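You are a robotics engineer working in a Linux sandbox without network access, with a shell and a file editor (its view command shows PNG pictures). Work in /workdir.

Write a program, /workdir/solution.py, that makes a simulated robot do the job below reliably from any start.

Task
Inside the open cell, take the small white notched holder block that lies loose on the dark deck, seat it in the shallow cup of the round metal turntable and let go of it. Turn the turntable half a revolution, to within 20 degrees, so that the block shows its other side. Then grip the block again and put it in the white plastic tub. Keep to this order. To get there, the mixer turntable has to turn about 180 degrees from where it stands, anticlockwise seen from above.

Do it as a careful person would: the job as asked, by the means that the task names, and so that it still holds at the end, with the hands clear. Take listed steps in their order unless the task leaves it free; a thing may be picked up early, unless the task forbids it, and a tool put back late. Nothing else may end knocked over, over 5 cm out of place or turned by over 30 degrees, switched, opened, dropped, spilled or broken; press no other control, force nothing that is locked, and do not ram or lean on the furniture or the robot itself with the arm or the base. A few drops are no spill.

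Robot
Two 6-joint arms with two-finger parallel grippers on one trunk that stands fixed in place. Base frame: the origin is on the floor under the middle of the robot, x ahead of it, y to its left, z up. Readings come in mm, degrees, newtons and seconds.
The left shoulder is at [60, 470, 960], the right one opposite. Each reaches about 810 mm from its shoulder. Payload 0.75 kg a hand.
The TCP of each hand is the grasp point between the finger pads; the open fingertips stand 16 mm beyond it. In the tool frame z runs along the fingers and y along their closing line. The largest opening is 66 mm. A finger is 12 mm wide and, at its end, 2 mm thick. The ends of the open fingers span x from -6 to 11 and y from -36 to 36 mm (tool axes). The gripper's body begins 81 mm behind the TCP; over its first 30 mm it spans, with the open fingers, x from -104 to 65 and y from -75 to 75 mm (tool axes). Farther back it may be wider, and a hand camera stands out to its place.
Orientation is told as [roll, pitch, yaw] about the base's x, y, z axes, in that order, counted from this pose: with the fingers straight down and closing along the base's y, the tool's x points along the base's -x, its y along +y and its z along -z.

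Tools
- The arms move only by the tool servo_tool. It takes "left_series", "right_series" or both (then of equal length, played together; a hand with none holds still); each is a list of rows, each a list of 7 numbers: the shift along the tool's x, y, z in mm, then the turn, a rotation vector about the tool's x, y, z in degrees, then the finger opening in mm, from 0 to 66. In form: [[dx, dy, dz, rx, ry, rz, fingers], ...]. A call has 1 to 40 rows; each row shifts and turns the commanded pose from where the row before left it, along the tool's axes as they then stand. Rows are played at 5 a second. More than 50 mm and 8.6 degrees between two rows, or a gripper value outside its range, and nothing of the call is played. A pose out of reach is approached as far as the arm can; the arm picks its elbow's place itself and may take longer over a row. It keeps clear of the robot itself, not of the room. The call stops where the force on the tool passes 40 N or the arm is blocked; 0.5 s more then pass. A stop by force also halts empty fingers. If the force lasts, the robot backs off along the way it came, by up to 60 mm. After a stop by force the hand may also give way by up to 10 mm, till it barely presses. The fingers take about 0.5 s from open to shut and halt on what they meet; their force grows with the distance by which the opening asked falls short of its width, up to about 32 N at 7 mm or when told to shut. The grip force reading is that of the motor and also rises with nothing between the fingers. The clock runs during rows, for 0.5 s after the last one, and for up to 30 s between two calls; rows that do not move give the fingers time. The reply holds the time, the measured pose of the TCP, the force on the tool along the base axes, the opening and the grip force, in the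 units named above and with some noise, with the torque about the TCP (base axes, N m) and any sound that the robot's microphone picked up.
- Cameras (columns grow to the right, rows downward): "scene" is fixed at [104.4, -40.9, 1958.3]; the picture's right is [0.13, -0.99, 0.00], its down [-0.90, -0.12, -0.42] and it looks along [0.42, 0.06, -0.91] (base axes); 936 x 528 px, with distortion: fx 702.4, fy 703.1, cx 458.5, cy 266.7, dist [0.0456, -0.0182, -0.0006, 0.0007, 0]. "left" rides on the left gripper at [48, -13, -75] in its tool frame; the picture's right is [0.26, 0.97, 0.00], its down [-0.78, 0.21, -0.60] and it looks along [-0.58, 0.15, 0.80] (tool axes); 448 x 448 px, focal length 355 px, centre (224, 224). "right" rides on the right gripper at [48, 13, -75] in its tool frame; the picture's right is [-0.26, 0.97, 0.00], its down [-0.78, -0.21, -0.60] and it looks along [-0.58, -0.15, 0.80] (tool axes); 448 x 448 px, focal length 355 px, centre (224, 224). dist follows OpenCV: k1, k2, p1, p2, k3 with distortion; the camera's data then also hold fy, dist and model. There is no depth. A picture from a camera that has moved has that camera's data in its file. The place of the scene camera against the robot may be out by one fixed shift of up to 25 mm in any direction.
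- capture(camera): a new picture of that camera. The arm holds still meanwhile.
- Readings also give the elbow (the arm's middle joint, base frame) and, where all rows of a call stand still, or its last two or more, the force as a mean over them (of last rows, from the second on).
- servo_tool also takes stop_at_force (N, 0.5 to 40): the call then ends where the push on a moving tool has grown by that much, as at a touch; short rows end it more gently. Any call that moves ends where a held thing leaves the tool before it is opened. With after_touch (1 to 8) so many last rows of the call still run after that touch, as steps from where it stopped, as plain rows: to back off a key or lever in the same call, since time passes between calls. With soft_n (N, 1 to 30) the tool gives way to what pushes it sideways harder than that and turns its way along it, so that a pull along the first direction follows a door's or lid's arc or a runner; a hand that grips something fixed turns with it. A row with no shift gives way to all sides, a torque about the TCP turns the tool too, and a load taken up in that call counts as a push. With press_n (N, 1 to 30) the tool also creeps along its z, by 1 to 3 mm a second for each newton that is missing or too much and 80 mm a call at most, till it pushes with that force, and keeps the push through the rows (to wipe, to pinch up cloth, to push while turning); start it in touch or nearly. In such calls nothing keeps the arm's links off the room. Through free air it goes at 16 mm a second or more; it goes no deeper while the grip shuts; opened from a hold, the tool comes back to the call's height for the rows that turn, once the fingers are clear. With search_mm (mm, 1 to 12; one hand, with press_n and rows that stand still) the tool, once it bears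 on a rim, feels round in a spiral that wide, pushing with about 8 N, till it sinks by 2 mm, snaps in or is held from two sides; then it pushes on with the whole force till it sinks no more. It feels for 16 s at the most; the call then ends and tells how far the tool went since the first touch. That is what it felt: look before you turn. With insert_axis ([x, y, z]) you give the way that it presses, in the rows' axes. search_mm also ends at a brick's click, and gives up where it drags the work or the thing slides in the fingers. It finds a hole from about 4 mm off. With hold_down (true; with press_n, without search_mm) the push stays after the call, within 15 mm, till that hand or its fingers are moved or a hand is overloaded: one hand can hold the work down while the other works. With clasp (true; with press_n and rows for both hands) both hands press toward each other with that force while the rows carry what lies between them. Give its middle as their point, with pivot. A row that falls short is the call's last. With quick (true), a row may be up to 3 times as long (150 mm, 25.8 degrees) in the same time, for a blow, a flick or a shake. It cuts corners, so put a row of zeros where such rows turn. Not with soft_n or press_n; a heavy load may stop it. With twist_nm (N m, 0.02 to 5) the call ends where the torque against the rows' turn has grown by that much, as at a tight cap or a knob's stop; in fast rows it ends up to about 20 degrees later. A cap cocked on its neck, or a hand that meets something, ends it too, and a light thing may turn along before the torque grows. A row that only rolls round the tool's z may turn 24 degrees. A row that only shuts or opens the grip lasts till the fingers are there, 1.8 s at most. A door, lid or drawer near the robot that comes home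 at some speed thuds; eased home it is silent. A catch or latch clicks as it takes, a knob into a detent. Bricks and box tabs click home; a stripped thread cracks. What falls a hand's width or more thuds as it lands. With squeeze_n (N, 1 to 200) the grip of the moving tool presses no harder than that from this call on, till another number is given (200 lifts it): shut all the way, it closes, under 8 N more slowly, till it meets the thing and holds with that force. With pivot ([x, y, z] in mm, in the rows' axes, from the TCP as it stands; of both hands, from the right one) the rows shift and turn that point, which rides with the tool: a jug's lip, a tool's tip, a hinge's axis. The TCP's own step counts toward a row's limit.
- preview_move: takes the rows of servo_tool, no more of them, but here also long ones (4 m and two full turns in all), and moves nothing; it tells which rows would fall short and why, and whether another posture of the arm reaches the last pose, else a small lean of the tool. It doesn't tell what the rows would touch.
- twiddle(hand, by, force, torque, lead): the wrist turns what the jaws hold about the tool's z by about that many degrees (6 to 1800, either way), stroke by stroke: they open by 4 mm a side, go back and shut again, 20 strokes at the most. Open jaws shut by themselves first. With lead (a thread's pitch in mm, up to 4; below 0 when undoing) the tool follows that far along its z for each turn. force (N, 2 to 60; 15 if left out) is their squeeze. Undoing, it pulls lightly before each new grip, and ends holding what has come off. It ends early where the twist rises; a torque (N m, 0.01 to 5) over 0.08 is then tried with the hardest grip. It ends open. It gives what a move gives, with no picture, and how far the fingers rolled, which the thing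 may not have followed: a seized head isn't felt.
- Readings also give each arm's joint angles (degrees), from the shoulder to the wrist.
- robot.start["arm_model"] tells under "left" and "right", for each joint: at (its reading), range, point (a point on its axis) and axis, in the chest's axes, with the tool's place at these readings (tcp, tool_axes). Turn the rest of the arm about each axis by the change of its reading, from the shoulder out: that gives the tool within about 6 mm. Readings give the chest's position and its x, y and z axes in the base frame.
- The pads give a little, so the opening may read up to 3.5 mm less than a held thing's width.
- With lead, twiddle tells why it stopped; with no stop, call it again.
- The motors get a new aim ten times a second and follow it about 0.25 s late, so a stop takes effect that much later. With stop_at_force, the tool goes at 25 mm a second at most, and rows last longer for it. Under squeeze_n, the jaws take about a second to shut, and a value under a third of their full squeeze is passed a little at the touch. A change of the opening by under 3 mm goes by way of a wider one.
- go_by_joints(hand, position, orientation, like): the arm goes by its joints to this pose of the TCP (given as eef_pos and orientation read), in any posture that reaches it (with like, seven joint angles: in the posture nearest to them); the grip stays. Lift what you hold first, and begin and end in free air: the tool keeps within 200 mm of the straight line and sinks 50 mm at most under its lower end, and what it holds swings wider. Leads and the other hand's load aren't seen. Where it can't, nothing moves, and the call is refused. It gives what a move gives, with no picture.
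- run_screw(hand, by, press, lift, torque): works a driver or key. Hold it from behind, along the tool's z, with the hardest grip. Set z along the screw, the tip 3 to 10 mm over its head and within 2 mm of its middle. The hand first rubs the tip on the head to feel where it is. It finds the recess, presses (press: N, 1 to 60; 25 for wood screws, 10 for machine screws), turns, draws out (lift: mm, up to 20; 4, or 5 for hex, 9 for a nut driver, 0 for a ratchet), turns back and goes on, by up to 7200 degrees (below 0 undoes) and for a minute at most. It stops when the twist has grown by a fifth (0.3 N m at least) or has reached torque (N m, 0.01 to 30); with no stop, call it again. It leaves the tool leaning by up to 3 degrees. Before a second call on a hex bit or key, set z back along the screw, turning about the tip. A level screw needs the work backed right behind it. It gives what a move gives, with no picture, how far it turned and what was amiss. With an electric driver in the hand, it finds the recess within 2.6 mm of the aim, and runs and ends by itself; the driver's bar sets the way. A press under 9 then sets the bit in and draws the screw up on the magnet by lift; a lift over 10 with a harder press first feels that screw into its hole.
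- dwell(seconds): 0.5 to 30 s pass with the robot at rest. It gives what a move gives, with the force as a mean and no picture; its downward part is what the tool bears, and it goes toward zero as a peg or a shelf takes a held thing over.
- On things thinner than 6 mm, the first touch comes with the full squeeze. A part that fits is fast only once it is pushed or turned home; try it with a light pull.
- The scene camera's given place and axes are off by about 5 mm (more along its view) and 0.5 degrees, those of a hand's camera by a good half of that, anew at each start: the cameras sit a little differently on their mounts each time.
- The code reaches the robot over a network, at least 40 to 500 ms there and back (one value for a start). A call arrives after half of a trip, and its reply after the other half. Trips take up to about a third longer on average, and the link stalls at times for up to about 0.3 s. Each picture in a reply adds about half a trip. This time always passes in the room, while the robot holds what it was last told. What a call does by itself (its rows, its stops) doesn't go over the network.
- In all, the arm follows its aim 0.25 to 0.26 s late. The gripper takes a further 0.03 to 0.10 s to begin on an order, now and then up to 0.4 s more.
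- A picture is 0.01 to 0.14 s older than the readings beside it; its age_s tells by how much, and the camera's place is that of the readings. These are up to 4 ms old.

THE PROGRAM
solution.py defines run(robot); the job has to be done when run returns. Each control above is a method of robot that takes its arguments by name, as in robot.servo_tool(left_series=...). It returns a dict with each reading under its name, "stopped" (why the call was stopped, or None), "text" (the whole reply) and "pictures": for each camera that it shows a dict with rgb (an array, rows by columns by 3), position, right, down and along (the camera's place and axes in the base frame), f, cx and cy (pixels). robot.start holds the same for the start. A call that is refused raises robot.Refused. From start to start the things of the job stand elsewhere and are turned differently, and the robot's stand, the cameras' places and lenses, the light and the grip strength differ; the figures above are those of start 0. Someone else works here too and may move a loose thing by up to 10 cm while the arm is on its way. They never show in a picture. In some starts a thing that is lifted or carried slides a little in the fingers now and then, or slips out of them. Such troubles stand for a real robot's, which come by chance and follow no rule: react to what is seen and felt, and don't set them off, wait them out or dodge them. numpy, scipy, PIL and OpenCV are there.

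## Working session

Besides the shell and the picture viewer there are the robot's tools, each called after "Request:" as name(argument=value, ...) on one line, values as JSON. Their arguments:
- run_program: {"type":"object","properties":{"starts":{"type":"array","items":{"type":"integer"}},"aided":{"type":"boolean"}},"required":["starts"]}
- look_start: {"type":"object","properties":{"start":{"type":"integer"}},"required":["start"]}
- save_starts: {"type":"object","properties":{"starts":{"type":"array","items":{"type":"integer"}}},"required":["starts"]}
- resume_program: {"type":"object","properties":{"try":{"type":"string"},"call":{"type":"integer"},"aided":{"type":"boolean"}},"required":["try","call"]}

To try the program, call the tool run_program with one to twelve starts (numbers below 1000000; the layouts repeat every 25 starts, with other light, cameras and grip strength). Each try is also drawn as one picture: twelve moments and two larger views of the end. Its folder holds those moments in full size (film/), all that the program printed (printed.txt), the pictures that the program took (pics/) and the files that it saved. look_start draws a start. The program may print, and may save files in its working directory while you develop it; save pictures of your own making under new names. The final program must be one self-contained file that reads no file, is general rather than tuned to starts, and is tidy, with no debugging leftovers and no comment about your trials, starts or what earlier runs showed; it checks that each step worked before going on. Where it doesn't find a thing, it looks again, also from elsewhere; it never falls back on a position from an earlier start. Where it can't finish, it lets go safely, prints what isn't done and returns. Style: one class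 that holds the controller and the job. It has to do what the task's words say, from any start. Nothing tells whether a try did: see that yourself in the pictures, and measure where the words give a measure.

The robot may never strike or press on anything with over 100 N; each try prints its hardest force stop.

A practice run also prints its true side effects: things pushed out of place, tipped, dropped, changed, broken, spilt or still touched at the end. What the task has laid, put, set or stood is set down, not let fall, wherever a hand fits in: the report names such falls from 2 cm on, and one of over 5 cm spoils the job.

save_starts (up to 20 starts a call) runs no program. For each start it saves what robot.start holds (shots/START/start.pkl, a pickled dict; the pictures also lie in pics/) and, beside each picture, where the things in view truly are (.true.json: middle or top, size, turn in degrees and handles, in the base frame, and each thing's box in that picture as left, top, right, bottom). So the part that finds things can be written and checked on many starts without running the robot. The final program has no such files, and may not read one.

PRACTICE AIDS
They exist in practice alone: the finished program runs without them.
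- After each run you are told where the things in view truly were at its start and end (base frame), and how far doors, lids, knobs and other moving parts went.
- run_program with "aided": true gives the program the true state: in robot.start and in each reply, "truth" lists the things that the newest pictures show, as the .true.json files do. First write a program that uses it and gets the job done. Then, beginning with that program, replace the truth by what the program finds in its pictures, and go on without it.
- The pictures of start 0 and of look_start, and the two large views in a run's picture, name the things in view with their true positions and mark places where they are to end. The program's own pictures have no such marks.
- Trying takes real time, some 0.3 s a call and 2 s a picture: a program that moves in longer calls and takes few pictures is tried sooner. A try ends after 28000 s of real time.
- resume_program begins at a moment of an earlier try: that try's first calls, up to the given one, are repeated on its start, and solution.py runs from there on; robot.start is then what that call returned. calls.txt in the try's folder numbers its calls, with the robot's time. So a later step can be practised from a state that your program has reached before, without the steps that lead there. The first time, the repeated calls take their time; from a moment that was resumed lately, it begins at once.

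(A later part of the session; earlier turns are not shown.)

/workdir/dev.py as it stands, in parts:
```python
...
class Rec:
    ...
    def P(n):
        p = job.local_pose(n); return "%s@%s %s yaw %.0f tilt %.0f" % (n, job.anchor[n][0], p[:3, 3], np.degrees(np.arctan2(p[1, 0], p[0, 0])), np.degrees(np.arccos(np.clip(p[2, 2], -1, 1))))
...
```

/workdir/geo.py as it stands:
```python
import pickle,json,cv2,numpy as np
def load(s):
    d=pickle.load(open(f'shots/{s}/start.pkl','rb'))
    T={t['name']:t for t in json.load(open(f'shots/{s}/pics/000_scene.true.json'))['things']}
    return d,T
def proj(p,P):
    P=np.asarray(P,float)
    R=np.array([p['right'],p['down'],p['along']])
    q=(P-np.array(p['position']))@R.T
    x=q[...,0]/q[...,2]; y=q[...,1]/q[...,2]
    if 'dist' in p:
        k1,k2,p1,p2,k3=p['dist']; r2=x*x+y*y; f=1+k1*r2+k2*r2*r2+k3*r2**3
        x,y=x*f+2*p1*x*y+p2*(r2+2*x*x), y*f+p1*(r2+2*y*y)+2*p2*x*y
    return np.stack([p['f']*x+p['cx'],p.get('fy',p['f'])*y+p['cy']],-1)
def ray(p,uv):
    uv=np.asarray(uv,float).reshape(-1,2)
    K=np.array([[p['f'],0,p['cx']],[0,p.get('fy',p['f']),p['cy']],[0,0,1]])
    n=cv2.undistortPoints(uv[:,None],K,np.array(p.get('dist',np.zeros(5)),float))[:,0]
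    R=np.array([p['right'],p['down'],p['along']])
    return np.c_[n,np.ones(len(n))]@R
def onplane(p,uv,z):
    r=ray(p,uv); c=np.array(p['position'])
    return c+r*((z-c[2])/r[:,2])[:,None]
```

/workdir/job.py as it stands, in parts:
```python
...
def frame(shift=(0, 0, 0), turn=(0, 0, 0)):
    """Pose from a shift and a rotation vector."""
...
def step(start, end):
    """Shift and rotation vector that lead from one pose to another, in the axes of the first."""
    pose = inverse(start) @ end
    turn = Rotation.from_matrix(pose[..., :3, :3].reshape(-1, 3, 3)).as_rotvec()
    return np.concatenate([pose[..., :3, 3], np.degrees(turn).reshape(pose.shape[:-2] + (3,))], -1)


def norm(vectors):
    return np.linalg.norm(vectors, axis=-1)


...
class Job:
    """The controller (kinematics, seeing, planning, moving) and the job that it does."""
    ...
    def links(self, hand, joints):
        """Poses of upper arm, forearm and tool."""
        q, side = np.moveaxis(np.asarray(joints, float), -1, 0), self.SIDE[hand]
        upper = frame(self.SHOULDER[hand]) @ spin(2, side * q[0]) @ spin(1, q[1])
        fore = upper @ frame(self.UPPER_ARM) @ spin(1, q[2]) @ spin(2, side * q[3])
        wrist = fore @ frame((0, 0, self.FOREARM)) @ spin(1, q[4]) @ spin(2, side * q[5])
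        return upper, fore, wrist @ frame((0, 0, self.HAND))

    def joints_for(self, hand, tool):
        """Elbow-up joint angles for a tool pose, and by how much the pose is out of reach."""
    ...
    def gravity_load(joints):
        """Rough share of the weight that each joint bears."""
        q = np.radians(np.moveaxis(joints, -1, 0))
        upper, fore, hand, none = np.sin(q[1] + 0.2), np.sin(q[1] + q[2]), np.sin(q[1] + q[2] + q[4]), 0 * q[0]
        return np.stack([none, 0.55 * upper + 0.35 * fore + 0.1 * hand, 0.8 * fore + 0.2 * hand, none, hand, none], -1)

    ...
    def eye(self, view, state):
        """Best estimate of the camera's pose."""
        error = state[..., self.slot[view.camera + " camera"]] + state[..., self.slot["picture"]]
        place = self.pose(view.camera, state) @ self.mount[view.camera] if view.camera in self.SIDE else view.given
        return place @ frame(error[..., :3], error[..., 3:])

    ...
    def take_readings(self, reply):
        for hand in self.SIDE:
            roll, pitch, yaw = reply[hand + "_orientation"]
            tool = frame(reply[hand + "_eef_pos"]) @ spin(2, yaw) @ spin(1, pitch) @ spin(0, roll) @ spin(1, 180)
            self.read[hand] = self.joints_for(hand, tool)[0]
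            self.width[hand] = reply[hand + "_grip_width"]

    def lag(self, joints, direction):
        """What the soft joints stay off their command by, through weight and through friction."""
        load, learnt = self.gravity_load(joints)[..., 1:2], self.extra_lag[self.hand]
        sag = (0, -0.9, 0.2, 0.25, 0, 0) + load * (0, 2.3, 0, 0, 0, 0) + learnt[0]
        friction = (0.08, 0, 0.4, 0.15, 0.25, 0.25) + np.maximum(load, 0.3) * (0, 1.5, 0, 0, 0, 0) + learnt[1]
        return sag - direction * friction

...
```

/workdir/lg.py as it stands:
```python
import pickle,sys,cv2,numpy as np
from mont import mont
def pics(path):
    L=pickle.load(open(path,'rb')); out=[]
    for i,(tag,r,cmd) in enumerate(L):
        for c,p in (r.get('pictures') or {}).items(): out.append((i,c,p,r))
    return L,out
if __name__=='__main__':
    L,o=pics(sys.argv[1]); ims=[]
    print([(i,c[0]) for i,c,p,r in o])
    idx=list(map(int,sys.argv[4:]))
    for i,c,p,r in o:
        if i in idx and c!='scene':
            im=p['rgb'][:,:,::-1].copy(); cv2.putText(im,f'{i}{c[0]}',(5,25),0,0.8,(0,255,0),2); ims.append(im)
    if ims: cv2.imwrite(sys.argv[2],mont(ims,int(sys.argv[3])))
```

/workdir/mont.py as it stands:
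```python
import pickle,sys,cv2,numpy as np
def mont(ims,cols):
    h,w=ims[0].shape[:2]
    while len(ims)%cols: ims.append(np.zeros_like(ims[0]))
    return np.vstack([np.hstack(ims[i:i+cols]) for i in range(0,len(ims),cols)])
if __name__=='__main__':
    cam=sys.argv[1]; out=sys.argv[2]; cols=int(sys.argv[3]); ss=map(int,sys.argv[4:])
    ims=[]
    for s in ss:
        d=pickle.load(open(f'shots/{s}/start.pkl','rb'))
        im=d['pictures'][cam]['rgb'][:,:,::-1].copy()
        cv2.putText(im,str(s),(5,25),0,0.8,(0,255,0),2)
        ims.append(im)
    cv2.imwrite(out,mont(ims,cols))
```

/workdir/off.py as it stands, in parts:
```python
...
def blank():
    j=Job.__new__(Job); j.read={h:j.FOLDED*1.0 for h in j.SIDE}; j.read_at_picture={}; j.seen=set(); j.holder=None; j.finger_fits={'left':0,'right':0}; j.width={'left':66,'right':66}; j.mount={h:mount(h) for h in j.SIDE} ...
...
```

```bash
cd /workdir && grep -v "look\|grip\|plan_put" runs/008_start23/log.txt | cut -c1-210 | sed -n '14,200p'
```

```text
   43 #9   plan_transfer ('left', 'cup') cost 6.0 [-55  69 -62   1  30 100  18  59 -16  -1   0 -95 -37] 2s
   43 #9 PICK ('left', 'cup', 6)
   56 #11   drive l 22 q [  37.   -3.  115.  -36.   46. -114.] dq [ 0.   0.4 -0.2 -0.1 -0.2 -0. ] d [ 1.1 -1.3 -1.2] at [434. 293. 991.] F [ 9. -7.  3.] w 66.0
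   56 #12   plan_transfer ('left', 'cup') cost 6.1 [-55  70 -62   1  30 100  18  60 -16  -1   0 -95 -37] 1s
   61 #13   drive l 7 q [  34.    3.  116.  -39.   39. -112.] dq [ 0.2 -0.3  0.3  0.2 -0.   0.3] d [-2.3 -1.   0.1] at [459. 298. 954.] F [-6.  2. -4.] w 66.0
   65 #15   drive l 7 q [  31.    9.  114.  -42.   34. -110.] dq [ 0.  -0.   0.3  0.6  0.1 -0.4] d [-2.2  0.  -1.9] at [483. 302. 920.] F [-6.  4. -6.] w 66.0
   73 #19   drive l 7 q [  37.   -4.  116.  -36.   47. -114.] dq [ 0.1  0.1 -0.   0.3  0.3 -0.1] d [-1.1 -0.1 -1.2] at [432. 294. 991.] F [ 6. -5.  1.] w 34.3
   73 #19 PUT ('left', 'cup', 6)
   80 #21   drive l 16 q [  39.   41.   59.  -42.   34. -129.] dq [-0.2 -0.1  0.2 -0.6 -0.   0.4] d [1.6 2.9 1.1] at [643. 100. 982.] F [ 0.  0. -2.] w 34.3
   84 #23   drive l 7 q [  38.   46.   56.  -44.   32. -127.] dq [-0.1  0.3 -0.5  0.3  0.1 -0.1] d [ 1.2 -0.  -0.4] at [655.  94. 955.] F [ 2. -2. -4.] w 34.3
   87 #25   drive l 4 q [  38.   47.   55.  -45.   31. -126.] dq [ 0.1 -0.2 -0.1 -0.2 -0.1  0.3] d [ 0.2 -0.8  3.4] at [660.  93. 948.] F [ 14. -12.   0.] w 34.3
   92 #27   drive l 7 q [  39.   41.   59.  -43.   33. -128.] dq [-0.  -0.4 -0.1 -0.3  0.1  0.1] d [0.5 0.8 5.5] at [642.  98. 987.] F [ 2. -1. -0.] w 45.1
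   94 #28 LOCATE block True
   98 #29   drive l 22 q [  37.   32.   58.  -39.   38. -130.] dq [ 0.  -0.1  0.   0.3 -0.2 -0.4] d [-0.6 -1.3  1.1] at [ 637.  126. 1085.] F [ 7. -6.  1.] w 66.0
   98 #30 STROKE 90.0
   98 #30   plan_stroke ('left', np.float64(90.0)) cost 18.6 [-54 -16 -84   6 -64] 1s
  108 #32   drive l 22 q [ 24.  47.  45.  13.  31. -23.] dq [-0.1  0.1 -0.1 -0.2  0.2  0.3] d [ 0.6  1.6 -0.9] at [ 713.  147. 1000.] F [-8.  5. -4.] w 20.2
  108 #33   plan_stroke ('left', np.float64(90.0)) cost 199.5 [-54 -16 -84   6 -64] 0s
  108 #33   plan_stroke ('left', np.float64(90.0)) cost 191.5 [  6  76  71  97 -47] 1s
  108 #33 RECOVER the plan no longer suits
  114 #35 LOCATE block
  120 #36   drive l 22 q [29. 34. 57. 41. 37. 72.] dq [-0.1 -0.1 -0.1  0.1  0.  -0. ] d [0.4 0.8 1.6] at [ 615.   78. 1074.] F [11. -5.  3.] w 66.0
  120 #37 STROKE 89.8949525520343
  120 #37   plan_stroke ('left', np.float64(89.8949525520343)) cost 18.2 [ 19  61  85  11 -56] 1s
  131 #39   drive l 22 q [ 24.  50.  41.  44.  62. -81.] dq [ 0.1  0.4 -0.9 -0.3  0.4  0.3] d [ 0.5 -1.   0.2] at [617.  93. 980.] F [18. -8.  3.] w 19.7
  131 #40   plan_stroke ('left', np.float64(89.8949525520343)) cost 18.1 [ 19  61  85  11 -56] 0s
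  135 #41   drive l 7 q [ 24.  51.  43.  45.  58. -84.] dq [ 0.  -0.5  0.2  0.1 -0.4 -0.4] d [0.7 0.  4.4] at [622.  92. 956.] F [ 8. -2.  2.] w 19.7
  138 #43   drive l 7 q [ 24.  51.  43.  45.  59. -83.] dq [ 0.1 -0.   0.3 -0.1 -0.2  0.4] d [-0.3 -0.3 -1.3] at [621.  91. 950.] F [-2.  2. -2.] w 19.7
  142 #45   drive l 7 q [ 24.  53.  42.  46.  58. -85.] dq [ 0.1  0.   0.2  0.2 -0.1 -0.1] d [-0.8 -0.7 -1.2] at [624.  91. 935.] F [20. -8.  0.] w 19.9
  145 #48   STOP stopped in row 4 (left hand): the force on the tool passed its limit at 40 N (the readings are from after the stop); the commanded pose is now the measured one
  147 #49   STOP stopped in row 4 (left hand): the force on the tool passed its limit at 40 N (the readings are from after the stop); the commanded pose is now the measured one
  148 #50   STOP stopped in row 4 (left hand): the force on the tool passed its limit at 40 N (the readings are from after the stop); the commanded pose is now the measured one
  150 #51   STOP stopped in row 4 (left hand): the force on the tool passed its limit at 40 N (the readings are from after the stop); the commanded pose is now the measured one
  152 #52   STOP stopped in row 4 (left hand): the force on the tool passed its limit at 40 N (the readings are from after the stop); the commanded pose is now the measured one
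  154 #53   STOP stopped in row 6 (left hand): the force on the tool passed its limit at 40 N (the readings are from after the stop); the commanded pose is now the measured one
  164 #55   drive l 6 q [ 41.  54.  43. -35.  30.  38.] dq [-0.1 -0.3  0.6  0.8  0.  -0.9] d [-1.   1.4 -1.7] at [655.  31. 944.] F [ 5. -3. -5.] w 7.4
  170 #57   drive l 7 q [ 41.  49.  44. -32.  33.  34.] dq [-0.1 -1.1  0.8  0.5 -0.7 -0.7] d [-1.   0.4  8.6] at [644.  33. 996.] F [-1. -1. -1.] w 20.4
  172 #58 LOCATE block
  178 #59   drive l 22 q [ 33.  31.  57.  13.  37. 106.] dq [-0.4 -0.3  0.   0.9  0.5 -1.1] d [-0.   2.5  2. ] at [ 603.   80. 1078.] F [ 9. -5.  2.] w 66.0
  178 #60 STROKE 58.56794096925606
  178 #60   plan_stroke ('left', np.float64(58.56794096925606)) cost 9.5 [ 19  19  84  -2 100] 1s
  190 #62   drive l 22 q [ 24.  48.  43.  44.  60. -80.] dq [ 0.  -0.3 -0.8  0.   0.7 -0.2] d [-0.9 -0.7  7.9] at [614.  91. 988.] F [-15.   6.  -4.] w 19.7
  190 #63   plan_stroke ('left', np.float64(58.56794096925606)) cost 9.5 [ 19  19  84  -2 100] 0s
  194 #64   drive l 22 q [ 24.  48.  43.  43.  59. -80.] dq [ 0.  -0.1 -0.3 -0.2  0.2  0.3] d [-0.3 -0.2  2.2] at [615.  91. 982.] F [ 3. -2. -1.] w 19.7
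  194 #65   plan_stroke ('left', np.float64(58.56794096925606)) cost 9.5 [ 19  19  84  -2 100] 0s
  198 #66   drive l 7 q [ 24.  51.  43.  45.  58. -83.] dq [ 0.   0.1 -0.7 -0.3  0.5  0. ] d [-0.  -0.3  2.2] at [622.  90. 954.] F [21. -9.  3.] w 19.7
  201 #68   drive l 7 q [ 24.  52.  43.  45.  57. -84.] dq [ 0.  -0.  -0.6 -0.1  0.6  0.2] d [-0.8 -0.7  3.4] at [624.  89. 940.] F [-21.   8.  -4.] w 19.7
  204 #70   drive l 7 q [ 24.  52.  43.  46.  56. -84.] dq [-0.  -0.  -0.4  0.2 -0.2 -0.2] d [ 1.6 -0.6  3.8] at [627.  89. 940.] F [10. -4.  1.] w 19.7
  207 #72   drive l 7 q [ 24.  53.  43.  45.  57. -84.] dq [-0.   0.1 -0.3 -0.4  0.2  0.4] d [ 0.4  0.6 -0.3] at [625.  90. 936.] F [-10.   2.  -3.] w 19.7
  221 #76   drive l 6 q [ 40.  52.  48. -31.  26.  32.] dq [-0.2 -0.8  1.6  0.4 -0.7 -0.9] d [-1.7  2.4 -0.9] at [651.  34. 944.] F [-20.  21.  -6.] w 6.2
  226 #78   drive l 7 q [ 41.  47.  49. -28.  29.  28.] dq [-0.1 -0.2  1.4  0.1 -1.  -0.2] d [-1.4  0.4 -5.3] at [639.  36. 982.] F [ 6. -5. -0.] w 20.4
  229 #79 LOCATE block
  235 #80   drive l 22 q [ 33.  32.  58.  15.  37. 104.] dq [-0.   0.   1.   0.7 -0.5 -0.5] d [-1.1 -0.2 -6.2] at [ 602.   79. 1069.] F [ 19. -12.   6.] w 65.5
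  235 #81 STROKE 59.88264229535298
  235 #81   plan_stroke ('left', np.float64(59.88264229535298)) cost 9.8 [18 27 84 28 -1] 1s
  246 #83   drive l 22 q [ 24.  48.  44.  44.  60. -81.] dq [ 0.1 -0.2  0.4 -0.   0.2 -0.2] d [-2.2 -0.2 -0.5] at [613.  92. 980.] F [ 7. -4.  2.] w 19.7
  246 #84   plan_stroke ('left', np.float64(59.88264229535298)) cost 9.8 [18 27 84 28 -1] 0s
  250 #85   drive l 7 q [ 24.  51.  43.  45.  58. -83.] dq [ 0.  -0.1 -0.4 -0.2  0.2  0.4] d [ 0.1 -0.3  3.2] at [622.  91. 955.] F [-21.   9.  -5.] w 19.7
  253 #87   drive l 7 q [ 24.  53.  43.  46.  56. -85.] dq [ 0.1  0.1 -0.2 -0.1 -0.4 -0. ] d [ 1.1 -0.7 -0.1] at [626.  90. 936.] F [16. -6.  1.] w 19.7
  258 #90   STOP stopped in row 5 (left hand): the force on the tool passed its limit at 40 N (the readings are from after the stop); the commanded pose is now the measured one
  268 #92   drive l 6 q [ 40.  52.  47. -34.  27.  33.] dq [-0.1 -0.4  0.8 -0.1 -0.2 -1.1] d [-0.8  1.6 -0.8] at [652.  33. 944.] F [ 16. -13.  -1.] w 7.0
  274 #94   drive l 7 q [ 41.  48.  48. -31.  31.  30.] dq [ 0.1 -0.2  0.9 -1.1 -0.5  0.8] d [-1.   0.4 -2.7] at [640.  35. 985.] F [ 9. -8. -1.] w 19.7
  277 #95 LOCATE block
  283 #96   drive l 22 q [ 33.  31.  58.  13.  38. 107.] dq [-0.1 -0.   0.3  0.4  0.5 -0. ] d [-1.3  1.2 -3.9] at [ 601.   80. 1072.] F [-1.  1. -4.] w 66.0
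  283 #97 DELIVER tub
  283 #97 LOCATE block False
  286 #98   drive l 22 q [ 33.  31.  58.  13.  37. 108.] dq [-0.   0.2  0.3 -0.2 -0.2  0.3] d [ 0.4  0.3 -3.9] at [ 602.   80. 1074.] F [ 2. -1. -2.] w 66.0
  286 #99   plan_transfer ('right', 'tub') cost 712.2 [  25   59   89  100 -100  -88  -39  -13   95   34  -48  -42   10] 3s
  286 #99   plan_transfer ('right', 'tub') cost 38.8 [-35  40 -69  16 -69 -59 -29 -16  -1  48 -32 -39 -14] 2s
  286 #99   plan_transfer ('left', 'base') cost 7.5 [  24  -69   70    0   37  100 -100  -11   50    0    0  -82   25] 3s
  286 #99 PICK ('left', 'base', 52)
  306 #101   drive l 22 q [  42.   29.   76.  -48.   32. -121.] dq [ 0.  -0.  -0.1  0.1 -0.7 -0.5] d [ 0.1 -2.7  1.6] at [ 585.  108. 1002.] F [ 8. -7. -0.] w 66.0
  306 #102   plan_transfer ('left', 'base') cost 7.6 [  24  -69   70    0   37  100 -100  -11   50    0    0  -82   25] 1s
  311 #103   drive l 7 q [  39.   38.   66.  -44.   32. -126.] dq [-0.  -0.6  0.4  0.6 -0.1 -1. ] d [-1.7  0.3  3.1] at [625. 102. 974.] F [-8.  7. -3.] w 66.0
  315 #105   drive l 7 q [  38.   48.   54.  -40.   33. -131.] dq [ 0.1 -0.1  0.2  0.   0.1  0.1] d [-1.5 -0.8 -0.6] at [659.  93. 946.] F [-11.   9.  -2.] w 66.0
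  323 #109   drive l 7 q [  42.   29.   77.  -49.   32. -120.] dq [-0.1  0.   0.4 -0.6 -0.2  0.5] d [ 0.1  1.1 -2.4] at [585. 112. 998.] F [ 9. -9. -1.] w 34.3
  323 #109 PUT ('left', 'base', 52)
  341 #112   drive l 16 q [ 31.  43.  53.  39.  67. 111.] dq [-0.  -0.1  0.1 -0.7  0.3  0.1] d [-0.2  2.2 -1.6] at [522.  54. 961.] F [ 3. -1. -3.] w 34.3
  345 #114   drive l 7 q [ 33.  46.  53.  40.  63. 109.] dq [ 0.1  0.2 -0.5 -0.4  0.1  0.1] d [ 0.8 -0.7  0.5] at [523.  38. 935.] F [ 16. -11.   2.] w 34.3
  349 #116   drive l 4 q [ 33.  47.  53.  41.  62. 109.] dq [-0.1 -0.1 -0.4  0.1  0.4 -0.1] d [0.5 0.2 3.4] at [522.  32. 926.] F [-5.  3. -3.] w 34.3
  354 #118   drive l 7 q [ 31.  43.  53.  40.  66. 110.] dq [-0.   0.2 -0.   0.1  0.2 -0. ] d [-0.4  0.3 -1.8] at [522.  53. 961.] F [-1.  1. -2.] w 45.1
  356 #119 LOCATE block True
  359 #120   drive l 22 q [42. 29. 59. 26. 58. 90.] dq [ 0.  -0.4  0.2 -0.2 -0.4  0.1] d [0.5 0.5 3.3] at [ 466.   10. 1058.] F [ 7. -7.  2.] w 66.0
  359 #121   plan_transfer ('right', 'tub') cost 40.3 [-54  59 -75  -5 -82 -24 -22 -26  -1  49  -4 -42  -9] 3s
  359 #121   plan_transfer ('right', 'tub') cost 38.1 [ 57 -16  61  -3 -73  -8 -30 -22  -1  47  17 -43  -9] 2s
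  359 #121   plan_transfer ('left', 'base') cost 8.1 [  92   70   87   -1   44   84 -100  -22  100    0    0  -85   72] 3s
  359 #121 USE right
  359 #121 PARK
  376 #122   drive l 22 q [ 13. -45. 109.   1. 116.  -2.] dq [-2.4  0.8 -0.8  0.7  0.  -2.4] d [3.8 1.1 2.5] at [ 156.  446. 1146.] F [ 3. -4.  8.] w 66.0
  379 #123   drive r 20 q [ -0. -45. 110.  -0. 116.  -0.] dq [-0.2  0.8 -0.  -0.1 -0.3 -0.1] d [ 3.3 -0.6 -1.3] at [ 159. -471. 1142.] F [ 0.  2. -2.] w 66.0
  383 #124   drive r 20 q [ 56. -45. 110.  -1. 116.   1.] dq [ 1.1  0.5 -0.1 -0.5  0.2  0.6] d [ 0.6  1.1 -0.6] at [ 115. -391. 1143.] F [-2.  2.  3.] w 66.0
  383 #124 LOCATE tub
  391 #125   drive r 22 q [ 29.  23.  65.  14.  41. 106.] dq [ 0.   0.1  0.  -0.2  0.3 -0.3] d [-0.3 -0.5 -2.1] at [ 591. -137. 1104.] F [ 2.  2. -3.] w 66.0
  391 #126 LOCATE block True
  396 #127   drive r 22 q [ 46.  25.  68.  15.  43. 111.] dq [-0.1  0.5 -0.4 -1.1  0.5  0.7] d [ 2.5 -1.6 -3.6] at [ 464.   -2. 1049.] F [-5. -8. -7.] w 66.0
  396 #128   plan_transfer ('right', 'tub') cost 240.0 [-73 -41 -75  -7 -64  10 -99  93  10  36  87 -85  87] 2s
  396 #128   plan_transfer ('right', 'tub') cost 35.9 [ -74   51  -68    1 -100   40  -29  -25   -1   43  -18  -48   -7] 1s
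  396 #128   plan_transfer ('left', 'base') cost 6.7 [  59   55   82    0   43  100 -100  -21   50    0    0  -86   14] 2s
  396 #128 USE left
  396 #128 PARK
  409 #129   drive r 22 q [ 56. -46. 110.  -1. 116.   1.] dq [ 1.2  0.1  0.4 -0.8 -0.4  0.8] d [ 1.3  0.8 -1.9] at [ 116. -391. 1141.] F [ 2.  0. -2.] w 66.0
  412 #130   drive l 20 q [  8. -46. 110.   1. 116.  -3.] dq [-3.6  0.3 -0.4  0.6  0.1 -3.4] d [1.9 3.8 1.1] at [ 155.  454. 1145.] F [ 1. -0. -0.] w 66.0
  414 #131   STOP stopped in row 10 (left hand): the arm was blocked (upper arm on something outside); the commanded pose is now the measured one
  414 #131 RECOVER the arm was stopped: stopped in row 10 (left hand): the arm was blocked (upper arm on something outside); the commanded pose is now the measured one
  414 #131 LOCATE block True
  421 #132   drive l 22 q [46. 22. 74. 20. 42. 94.] dq [ 0.8  1.1 -0.4 -1.   0.   1.3] d [-3.  -5.7 -9.5] at [ 441.    4. 1039.] F [ 8. -7.  3.] w 66.0
  421 #133   plan_transfer ('right', 'tub') cost 37.9 [-15   3 -72 -15 -70  36 -24 -23  -1  43 -17 -45   1] 3s
  421 #133   plan_transfer ('right', 'tub') cost 37.5 [ 84 -31  67  -6 -55 -52 -27 -27  -1  45 -28 -43  -8] 2s
  421 #133   plan_transfer ('left', 'base') cost 7.2 [  70   47   85    1   43  100 -100  -23   98    1    1  -74   69] 2s
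  421 #133 USE right
  421 #133 PARK
  436 #134   drive l 22 q [ 16. -45. 110.  -0. 116.   0.] dq [ 1.   1.2  0.  -0.3 -0.4  0.5] d [ 4.6 -2.  -2. ] at [ 157.  443. 1141.] F [ 2. -3.  5.] w 66.0
  438 #135   drive r 20 q [ 57. -46. 110.  -0. 116.   0.] dq [ 0.8  0.1  0.2 -0.2 -0.   0.1] d [-0.4  0.6 -1.2] at [ 113. -390. 1142.] F [-2.  1.  0.] w 66.0
  440 #136   drive r 20 q [ 56. -46. 110.  -0. 116.   0.] dq [ 0.7 -0.1  0.1 -0.2 -0.   0.1] d [-0.6  0.2 -0.1] at [ 114. -392. 1143.] F [-3.  1.  2.] w 66.0
  440 #136 LOCATE tub
  448 #137   drive r 22 q [ 28.  21.  67.  15.  39. 106.] dq [-0.6 -0.3 -0.4 -0.   0.1 -0.4] d [ 3.5 -5.9  6.7] at [ 592. -146. 1114.] F [5. 3. 2.] w 66.0
  448 #138 LOCATE block True
  453 #139   drive r 22 q [ 45.  24.  70.  17.  42. 109.] dq [-0.9  0.1 -0.2 -0.   0.3 -0.5] d [ 7.5 -6.4 -0.7] at [ 467.   -7. 1054.] F [4. 4. 1.] w 66.0
  453 #140   plan_transfer ('right', 'tub') cost 36.9 [-51  49 -72  19 -86  56 -33 -16  -1  41 -31 -45  -9] 2s
  453 #140   plan_transfer ('right', 'tub') cost 36.7 [  69 -100   58  -19  -81  -40  -32  -25    0   45   29  -46   -8] 1s
  453 #140   plan_transfer ('left', 'base') cost 8.6 [  76   50   87    1   40  100 -100  -25  100    1    0 -100   81] 2s
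  453 #140 PICK ('right', 'tub', 37)
  462 #141   drive r 22 q [ 29.  34.  62.  40.  63. 111.] dq [-0.2 -0.  -0.5 -0.4  0.   0.2] d [ 3.3 -1.9  2.7] at [518. -80. 998.] F [ 5.  4. -0.] w 66.0
  462 #142   plan_transfer ('right', 'tub') cost 36.7 [-51  49 -72  19 -86  56 -33 -16  -1  41 -31 -45  -9] 0s
  466 #143   drive r 7 q [ 31.  39.  61.  40.  59. 110.] dq [-0.5  0.  -0.2 -0.4  0.1 -0. ] d [ 4.1 -4.6  0.1] at [520. -58. 957.] F [-8. -5. -6.] w 66.0
  469 #145   drive r 7 q [ 32.  39.  61.  41.  59. 110.] dq [-0.4 -0.  -0.2 -0.  -0.3  0.1] d [ 4.4 -2.2  2. ] at [521. -56. 959.] F [ 9.  5. -1.] w 66.0
  472 #147   drive r 7 q [ 32.  39.  61.  40.  59. 109.] dq [-0.3  0.  -0.1 -0.4 -0.1 -0.1] d [ 2.8 -2.6 -0.1] at [519. -56. 957.] F [15.  9.  2.] w 66.0
  476 #149   drive r 7 q [ 34.  43.  59.  41.  56. 109.] dq [-0.1  0.   0.1 -0.1  0.2 -0. ] d [-0.4 -1.2 -1.2] at [517. -33. 924.] F [-1. -1. -2.] w 66.0
  484 #153   drive r 7 q [ 30.  34.  62.  39.  64. 111.] dq [ 0.   0.1 -0.5 -0.6  0.3  0.2] d [ 0.9 -0.5  1.3] at [516. -80. 997.] F [ 3.  1. -1.] w 33.8
  484 #153 PUT ('right', 'tub', 37)
  494 #155   drive r 16 q [24. 39. 39.  2. 57. -5.] dq [-0.1  0.8 -1.4  0.6  0.5 -0.6] d [1.8 1.4 0.1] at [ 669. -188. 1076.] F [11.  5.  2.] w 33.8
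  499 #157   drive r 7 q [24. 45. 41.  2. 49. -4.] dq [-0.1  0.3 -1.3  0.6  0.6 -0.6] d [1.2 1.1 5.2] at [ 691. -178. 1012.] F [-8. -4. -5.] w 33.8
  502 #159   drive r 7 q [25. 45. 41.  2. 48. -3.] dq [ 0.1 -0.  -0.7  0.1 -0.1 -0.2] d [1.2 1.8 6.2] at [ 691. -177. 1013.] F [12.  5.  2.] w 33.8
  505 #161   drive r 7 q [24. 45. 42.  2. 48. -3.] dq [-0.1 -0.1 -0.3  0.6 -0.2 -0.2] d [0.8 1.  3.8] at [ 691. -178. 1011.] F [20.  9.  5.] w 33.8
  508 #163   drive r 7 q [24. 45. 42.  2. 49. -3.] dq [-0.  -0.1 -0.1 -0.3  0.2  0.1] d [-0.  -0.8  1.4] at [ 690. -180. 1009.] F [-18.  -7.  -8.] w 33.8
  513 #165   drive r 4 q [24. 49. 41.  2. 46. -4.] dq [-0.   0.1  0.   0.3 -0.  -0.6] d [-0.2  0.6 -1.2] at [ 700. -173.  976.] F [24. 11.  4.] w 33.8
  520 #167   drive r 7 q [24. 38. 40.  2. 57. -3.] dq [ 0.1 -0.  -0.2  0.1  0.2 -0.1] d [-0.5  0.8  1.6] at [ 666. -190. 1079.] F [5. 3. 1.] w 44.9
  522 #168 PARK
  530 #169   drive r 22 q [ 57. -46. 112.  -1. 115.   2.] dq [ 2.4  0.1  1.8 -0.9 -0.9  1.9] d [-0.2  1.6 -8.5] at [ 115. -390. 1135.] F [ 3. -1. -0.] w 66.0
```

View /workdir/runs/008_start23/film.png

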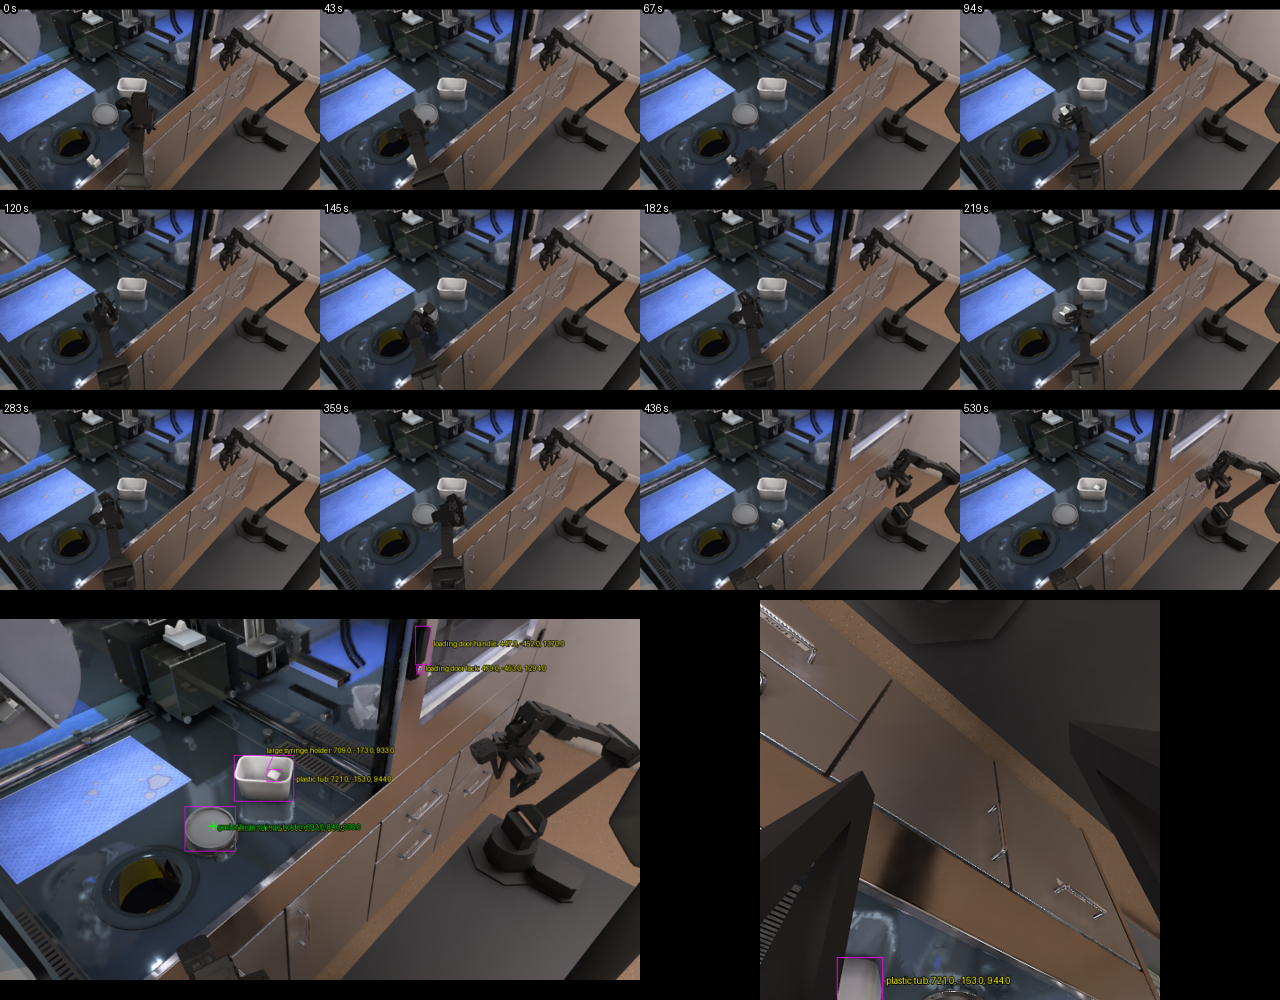

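```bash
cd /workdir && python3 - <<'EOF'
import json,glob,numpy as np
seen={}
for s in range(40):
    T={}
    for f in glob.glob(f'shots/{s}/pics/*.true.json'):
        for t in json.load(open(f))['things']: T[t['name']]=t
    c=np.array(T['mixer cup']['top'])*[1,1,0]
    for n,t in T.items():
        if n in ('large syringe holder','plastic tub','mixer cup','mixer turntable'): continue
        if n not in seen:
            seen[n]=1; print(s,n,{k:((np.array(v)-c).round().tolist() if k in('centre','top','hinge','point','axis_point') else v) for k,v in t.items() if k not in('name','box','corners','outline')} if n not in('folded wipe',) else '')
EOF
grep -n "#3[0-7] " runs/008_start23/log.txt | cut -c1-170; python3 rp.py 008_start23 v/a.png 30 33 35 37
```

```text
0 folded wipe 
0 loading door lock {'centre': [-213.0, -537.0, 1294.0], 'handles': [[329.0, -403.0, 1297.0]], 'moves': 'turns', 'axis': [-1.0, 0.0, 0.0], 'pivot': [350.0, -403.0, 1297.0], 'now': 90.0, 'shut_open': [0.0, 90.0]}
0 loading door handle {'centre': [-245.0, -536.0, 1370.0], 'handles': [[332.0, -403.0, 1339.0]], 'moves': 'turns', 'axis': [-1.0, 0.0, 0.0], 'pivot': [350.0, -403.0, 1389.0], 'now': 0.0, 'shut_open': [0.0, 90.0]}
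0 loading door {'centre': [-228.0, -1020.0, 1422.0], 'handles': [[332.0, -403.0, 1360.0]], 'moves': 'turns', 'axis': [0.0, 0.0, 1.0], 'pivot': [344.0, -1403.0, 0.0], 'now': 0.0, 'shut_open': [0.0, 100.0]}
1 bottle holder {'centre': [-47.0, -846.0, 1270.0], 'size': [80.0, 45.0, 50.0], 'yaw': -90.0, 'tilt': 0, 'foot_top_z': [1245.0, 1295.0]}
50:   98 #30   look left | block 0.89/1.0/1 cup 0.91/1.0/0 tub 1.00/0.2/2 | block@cup [ 0.9 -1.7 15.8] yaw -14 tilt 0 missed []
51:   98 #30 STROKE 90.0
52:   98 #30   plan_stroke ('left', np.float64(90.0)) cost 18.6 [-54 -16 -84   6 -64] 1s
53:  101 #31   grip 20 20.2 0.0
54:  108 #32   drive l 22 q [ 24.  47.  45.  13.  31. -23.] dq [-0.1  0.1 -0.1 -0.2  0.2  0.3] d [ 0.6  1.6 -0.9] at [ 713.  147. 1000.] F [-8.  5. -4.] w 20.2
55:  108 #33   look left | block 0.74/0.5/10 cup 0.72/0.3/2 | block@cup [ 23.3 -31.9  15.6] yaw -45 tilt 0 missed []
56:  108 #33   plan_stroke ('left', np.float64(90.0)) cost 199.5 [-54 -16 -84   6 -64] 0s
57:  108 #33   plan_stroke ('left', np.float64(90.0)) cost 191.5 [  6  76  71  97 -47] 1s
58:  108 #33 RECOVER the plan no longer suits
59:  112 #34   grip 45 45.1 0.1
60:  114 #35   grip 66 66.0 0.1
61:  114 #35 LOCATE block
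62:  120 #36   drive l 22 q [29. 34. 57. 41. 37. 72.] dq [-0.1 -0.1 -0.1  0.1  0.  -0. ] d [0.4 0.8 1.6] at [ 615.   78. 1074.] F [11. -5.  3.] w 66.0
63:  120 #37   look left | block 1.00/1.0/10 cup 0.81/0.8/2 tub 0.93/0.4/2 | block@cup [ 1.3 -1.5 16.1] yaw -14 tilt 0 missed []
64:  120 #37 STROKE 89.8949525520343
65:  120 #37   plan_stroke ('left', np.float64(89.8949525520343)) cost 18.2 [ 19  61  85  11 -56] 1s
```

View /workdir/v/a.png

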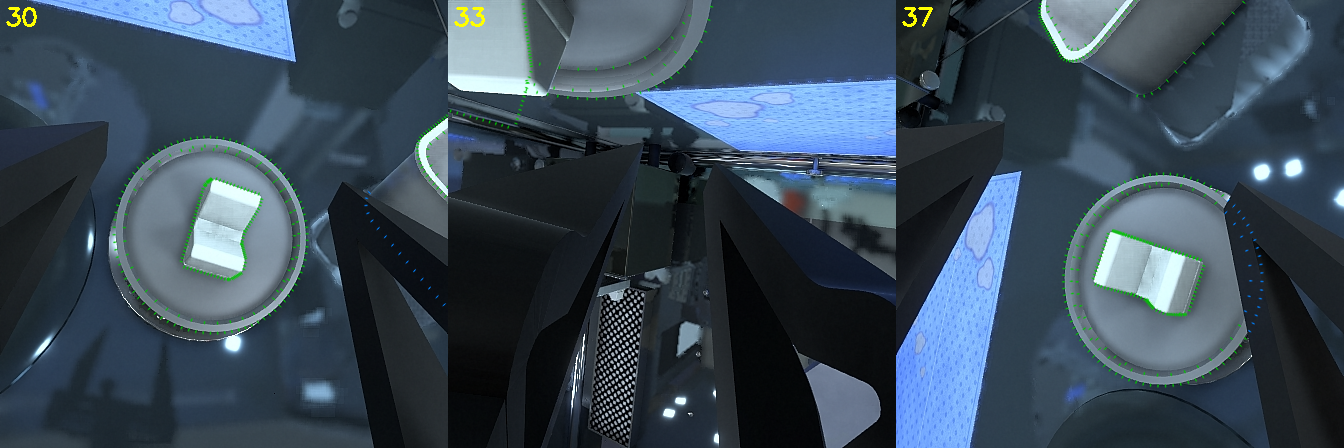

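```bash
cd /workdir && cat > t14.py <<'EOF'
from off import *
L=pickle.load(open('runs/008_start23/log.pkl','rb')); r=L[131][2]; print(r['left_joint angles'],r['left_elbow'],np.array(r['left_elbow'])-(692,84,0)); print(r['text'][:900])
e=np.array(r['left_elbow'])-(692,84,0); print('door line y at elbow',515+.176*(-248-e[0]))
print(L[48][2]['text'][:700])
EOF
python3 t14.py; cat > t15.py <<'EOF'
from off import *
import glob
from scipy.optimize import least_squares
# rebuild commanded poses from the rows; record lag at the end of each drive (before any stop)
D=[]
for run in sorted(glob.glob('runs/00[78]_*')):
    L=pickle.load(open(run+'/log.pkl','rb')); j=Job(SimpleNamespace(start=L[0][2])); cmd=dict(j.command); ok={h:True for h in cmd}
    print(run,L[0][2]['left_orientation'],L[0][2]['right_orientation'],L[0][2]['right_eef_pos'])
    for name,kw,r in L[1:]:
        if name!='servo_tool': continue
        h=[k for k in kw if k.endswith('series')][0][:-7]; rows=np.array(kw[h+'_series']); P=[cmd[h]]
        for row in rows: P.append(P[-1]@frame(row[:3],row[3:6]))
        cmd[h]=P[-1]; j.take_readings(r)
        if r['stopped']: ok[h]=False
        if ok[h] and len(P)>5 and abs(rows[-3:-1,:6]).max()<1e-3 and abs(rows[-1,:6]).max()>1e-3 and not 3<j.width[h]<9:
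            q=j.joints_for(h,np.array(P[-2:]))[0]; s=np.sign((q[0]-q[1]).round(2))
            D.append((run,h,j.read[h].copy(),j.read[h]-q[0],s,len(rows),j.read[h]-q[1]))
pickle.dump(D,open('v/lag.pkl','wb')); print(len(D))
for run,h in sorted({(d[0],d[1]) for d in D}):
    E=[d for d in D if d[:2]==(run,h) and d[2][1]>-30]; q=np.array([d[2] for d in E]); lag=np.array([d[3] for d in E]); s=np.array([d[4] for d in E]); G=Job.gravity_load(q)
    t=f'{run[5:]} {h[0]} n={len(E)} '
    for k in range(6):
        m=s[:,k]!=0
        A=np.c_[np.ones(m.sum()),-s[m,k]]
        if k==1: A=np.c_[A,G[m,1]-.65,-s[m,k]*(G[m,1]-.65)]
        c=np.linalg.lstsq(A,lag[m,k],rcond=None)[0]; t+=f'| {c} {np.std(A@c-lag[m,k]):.2f} '
    print(t)
EOF
python3 t15.py
```

```text
[35.9, -45.9, 0.0, 109.6, 0.6, 116.9, -2.7] [-81.2, 572.0, 1211.9] [-773.2  488.  1211.9]
t: 414.3
left_eef_pos: [133.9, 414.0, 1144.6]
left_orientation: [-0.6, 0.6, -38.8]
left_wrist_force: [4.2, -0.2, 5.6]
left_ft_torque: [0.17, 0.09, 0.08]
left_grip_width: 66.0
left_grasp_force: 0.0
left_joint angles: [35.9, -45.9, 0.0, 109.6, 0.6, 116.9, -2.7]
left_elbow: [-81.2, 572.0, 1211.9]
right_eef_pos: [116.6, -390.3, 1141.2]
right_orientation: [-0.9, -0.6, 59.8]
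right_wrist_force: [-1.8, 3.4, 2.4]
right_ft_torque: [-0.22, 0.06, -0.08]
right_grip_width: 66.0
right_grasp_force: 0.0
right_joint angles: [56.4, -46.1, 0.0, 110.4, -1.0, 115.1, -3.8]
right_elbow: [-37.1, -615.8, 1211.0]
left joints allow a turn about the tool's z of: [170.0, -170.0]
the left upper arm leant on something, up to 45 N
chest position: [-0.0, -0.4, 960.2]
chest axes: [[1.0, -0.0001, 0.0], [0.0001, 1.0, 0.0003], [0.0, -0.0003, 1.0]]
hardest press of base, trunk or arm so far: 45 N
stops so far: 8, the hardest 
door line y at elbow 607.4352
t: 145.4
left_eef_pos: [626.1, 91.0, 940.0]
left_orientation: [20.4, -48.0, -101.9]
left_wrist_force: [-25.1, 8.7, 0.0]
left_ft_torque: [-0.39, 0.04, -0.02]
left_grip_width: 7.4
left_grasp_force: 32.2
left_joint angles: [23.5, 52.9, 0.0, 42.4, 46.5, 57.5, -85.6]
left_elbow: [312.2, 360.0, 1093.1]
right_eef_pos: [300.7, -470.3, 1158.9]
right_orientation: [-0.1, 0.2, 0.1]
right_wrist_force: [0.3, 0.6, -1.8]
right_ft_torque: [-0.01, -0.01, 0.03]
right_grip_width: 66.0
right_grasp_force: 0.0
right_joint angles: [0.0, -19.3, 0.0, 90.7, -0.1, 108.9, -0.2]
right_elbow: [16.9, -470.0, 1263.1]
left joints allow a turn about the tool's z of: [90.0, -260.0]
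chest position: [0.3, -0.3, 960.2]
chest axes
runs/007_start3 [0.5, 0.3, 0.0] [-21.3, -19.2, 3.6] [227.0, -642.3, 1157.9]
runs/008_start0 [0.5, 0.5, -0.1] [0.3, 0.2, -0.1] [227.8, -642.1, 1158.3]
runs/008_start1 [0.2, 0.4, 0.0] [0.3, 0.2, -0.1] [228.3, -641.9, 1158.2]
runs/008_start17 [0.5, 0.4, 0.0] [-0.6, 0.4, 0.2] [271.4, -102.4, 1174.4]
runs/008_start23 [0.5, 0.5, -0.1] [-0.1, 0.3, 0.1] [300.5, -470.3, 1158.6]
runs/008_start8 [0.3, 0.3, 0.0] [-21.2, -19.2, 3.6] [227.1, -642.1, 1157.7]
267
007_start3 l n=49 | [0.04 0.12] 0.11 | [0.91 1.09 3.02 0.81] 0.18 | [-0.33  0.24] 0.37 | [0.05 0.11] 0.30 | [0.26 0.37] 0.51 | [0.1  0.19] 0.20 
008_start0 l n=31 | [-0.01  0.03] 0.11 | [0.4  1.01 1.47 0.84] 0.17 | [0.38 0.42] 0.29 | [0.22 0.34] 0.31 | [-0.08  0.3 ] 0.22 | [-0.11  0.16] 0.17 
008_start0 r n=11 | [ 0.05 -0.  ] 0.18 | [1.37 1.05 2.33 1.62] 0.17 | [0.22 0.54] 0.23 | [-0.6   0.36] 0.26 | [0.2  0.37] 0.15 | [0.2  0.16] 0.17 
008_start1 l n=32 | [-0.05  0.12] 0.06 | [0.86 1.23 4.95 1.  ] 0.20 | [-0.53  0.19] 0.46 | [0.12 0.18] 0.15 | [0.4  0.17] 0.29 | [-0.1   0.14] 0.22 
008_start17 l n=35 | [-0.05  0.08] 0.14 | [0.5  0.96 1.03 0.7 ] 0.16 | [0.39 0.36] 0.38 | [0.34 0.15] 0.24 | [-0.03  0.52] 0.30 | [-0.24  0.24] 0.28 
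008_start17 r n=10 | [-0.04  0.15] 0.11 | [-1.02 -0.09 13.5  10.62] 0.09 | [-0.03  0.53] 0.26 | [ 0.33 -0.11] 0.22 | [0.13 0.43] 0.23 | [-0.05  0.35] 0.20 
008_start23 l n=18 | [0.   0.07] 0.10 | [0.65 1.11 2.07 0.74] 0.15 | [-0.09  0.2 ] 0.32 | [0.28 0.4 ] 0.24 | [0.14 0.21] 0.15 | [0.09 0.64] 0.20 
008_start23 r n=17 | [-0.27  0.12] 0.22 | [ 0.94  1.54  4.53 -1.44] 0.18 | [-0.77  0.36] 0.63 | [-0.78  0.63] 0.38 | [0.46 0.42] 0.31 | [0.02 0.71] 0.30 
008_start8 l n=33 | [-0.12  0.09] 0.10 | [0.78 1.13 1.44 0.9 ] 0.18 | [0.08 0.3 ] 0.39 | [0.32 0.3 ] 0.26 | [0.07 0.3 ] 0.25 | [-0.45  0.2 ] 0.30 
008_start8 r n=10 | [ 0.17 -0.03] 0.10 | [1.38 1.1  2.   0.74] 0.09 | [0.26 0.45] 0.16 | [-0.73  0.09] 0.16 | [0.29 0.22] 0.09 | [ 0.07 -0.01] 0.10 
```

```bash
cd /workdir && cat > t16.py <<'EOF'
from off import *
D=pickle.load(open('v/lag.pkl','rb')); j=blank()
def jac(h,q):
    T=j.links(h,q)[2]; c=np.array([400,-150*j.SIDE[h],1050.])
    d=frame(c)@frame(np.eye(6)[:,:3]*.01,np.eye(6)[:,3:]*.01)@frame(-c)@T
    return ((j.joints_for(h,d)[0]-q)/.01).T
def feats(q,s):
    G=Job.gravity_load(q); return np.stack([np.ones(6),G-(0,.65,.95,0,.3,0),-s,-s*(G-(0,.65,.95,0,.3,0))])
def evalu(mean,sd,so,noise,verbose=False):
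    errs=[];fin=[];res=[]
    for run,h in sorted({(d[0],d[1]) for d in D}):
        x=np.r_[np.zeros(6),mean.ravel()]; P=np.diag(np.r_[so,sd.ravel()]**2)
        for d in D:
            if d[:2]!=(run,h): continue
            q,lag,s=d[2:5]; F=feats(q,s); H=np.hstack([jac(h,q)]+[np.diag(f) for f in F]); e=lag-H@x
            R=np.diag((noise*(1+2*(s==0)))**2); K=P@H.T@np.linalg.inv(H@P@H.T+R); x=x+K@e; P=P-K@H@P
            if q[1]>-30: errs.append(step(j.links(h,q)[2],j.links(h,q+e*(s!=0))[2])[:3]); res.append(e*(s!=0))
        fin.append(x)
    errs=norm(np.array(errs)); print('rms %.2f  90%% %.2f max %.1f'%(np.sqrt((errs**2).mean()),np.percentile(errs,90),errs.max()),np.std(res,0))
    return np.array(fin)
mean=np.array([[0,.65,.2,.2,.1,0],[0,2,0,0,0,0],[.08,1.08,.35,.22,.3,.25],[0,.9,0,0,0,0]])
sd=np.array([[.05,.3,.3,.3,.3,.2],[0,1,.5,0,.3,0],[.04,.2,.15,.12,.12,.15],[0,.3,.3,0,.1,0]]); noise=np.array([.05,.15,.2,.15,.15,.15])
so=np.array([3,3,3,.5,.5,.5])
evalu(mean,sd,so*0,noise); f=evalu(mean,sd,so,noise); print(f[:,:6]); print(f.mean(0)[6:].reshape(4,6)); print(f.std(0)[6:].reshape(4,6))
m2=f.mean(0)[6:].reshape(4,6); evalu(m2,sd,so,noise)
s3=sd.copy(); s3[1]=s3[3]=0; evalu(m2,s3,so,noise)
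s3=sd.copy(); s3[0]*=.3; s3[1]*=.3; s3[3]=0; evalu(m2,s3,so,noise)
EOF
python3 t16.py
```

```text
rms 3.06  90% 4.35 max 10.8 [0.19 0.22 0.42 0.32 0.3  0.27]
rms 2.52  90% 4.08 max 7.1 [0.12 0.22 0.35 0.24 0.28 0.25]
[[ 0.56 -0.97  8.34 -0.77 -0.93  0.22]
 [-1.03  0.56  9.75 -0.91 -0.74 -0.16]
 [ 0.81 -0.12 -1.08 -0.58 -0.35 -0.12]
 [ 1.16 -1.99  4.56 -0.77 -0.23  0.14]
 [-1.12  0.97  6.9  -0.56 -0.5  -0.28]
 [ 0.01 -0.31  3.3   0.49 -0.41 -0.08]
 [-0.06 -0.48  2.39 -0.4  -0.09  0.07]
 [ 3.18 -1.91  5.41 -0.18 -0.91 -0.25]
 [-0.33  1.62 10.45 -0.78 -0.99 -0.45]
 [-0.04  0.03  2.28 -0.19 -0.44  0.16]]
[[-0.    1.23  0.4  -0.02  0.03 -0.01]
 [ 0.    2.02 -0.02  0.    0.19  0.  ]
 [ 0.07  1.1   0.34  0.21  0.29  0.24]
 [ 0.    0.85 -0.15  0.    0.06  0.  ]]
[[0.   0.28 0.21 0.18 0.17 0.14]
 [0.   0.15 0.31 0.   0.3  0.  ]
 [0.05 0.07 0.09 0.11 0.08 0.19]
 [0.   0.17 0.15 0.   0.09 0.  ]]
rms 2.80  90% 4.16 max 11.4 [0.11 0.24 0.35 0.24 0.28 0.25]
rms 2.71  90% 4.07 max 11.4 [0.11 0.22 0.35 0.24 0.29 0.25]
rms 2.81  90% 4.21 max 11.4 [0.11 0.23 0.35 0.24 0.29 0.24]
```

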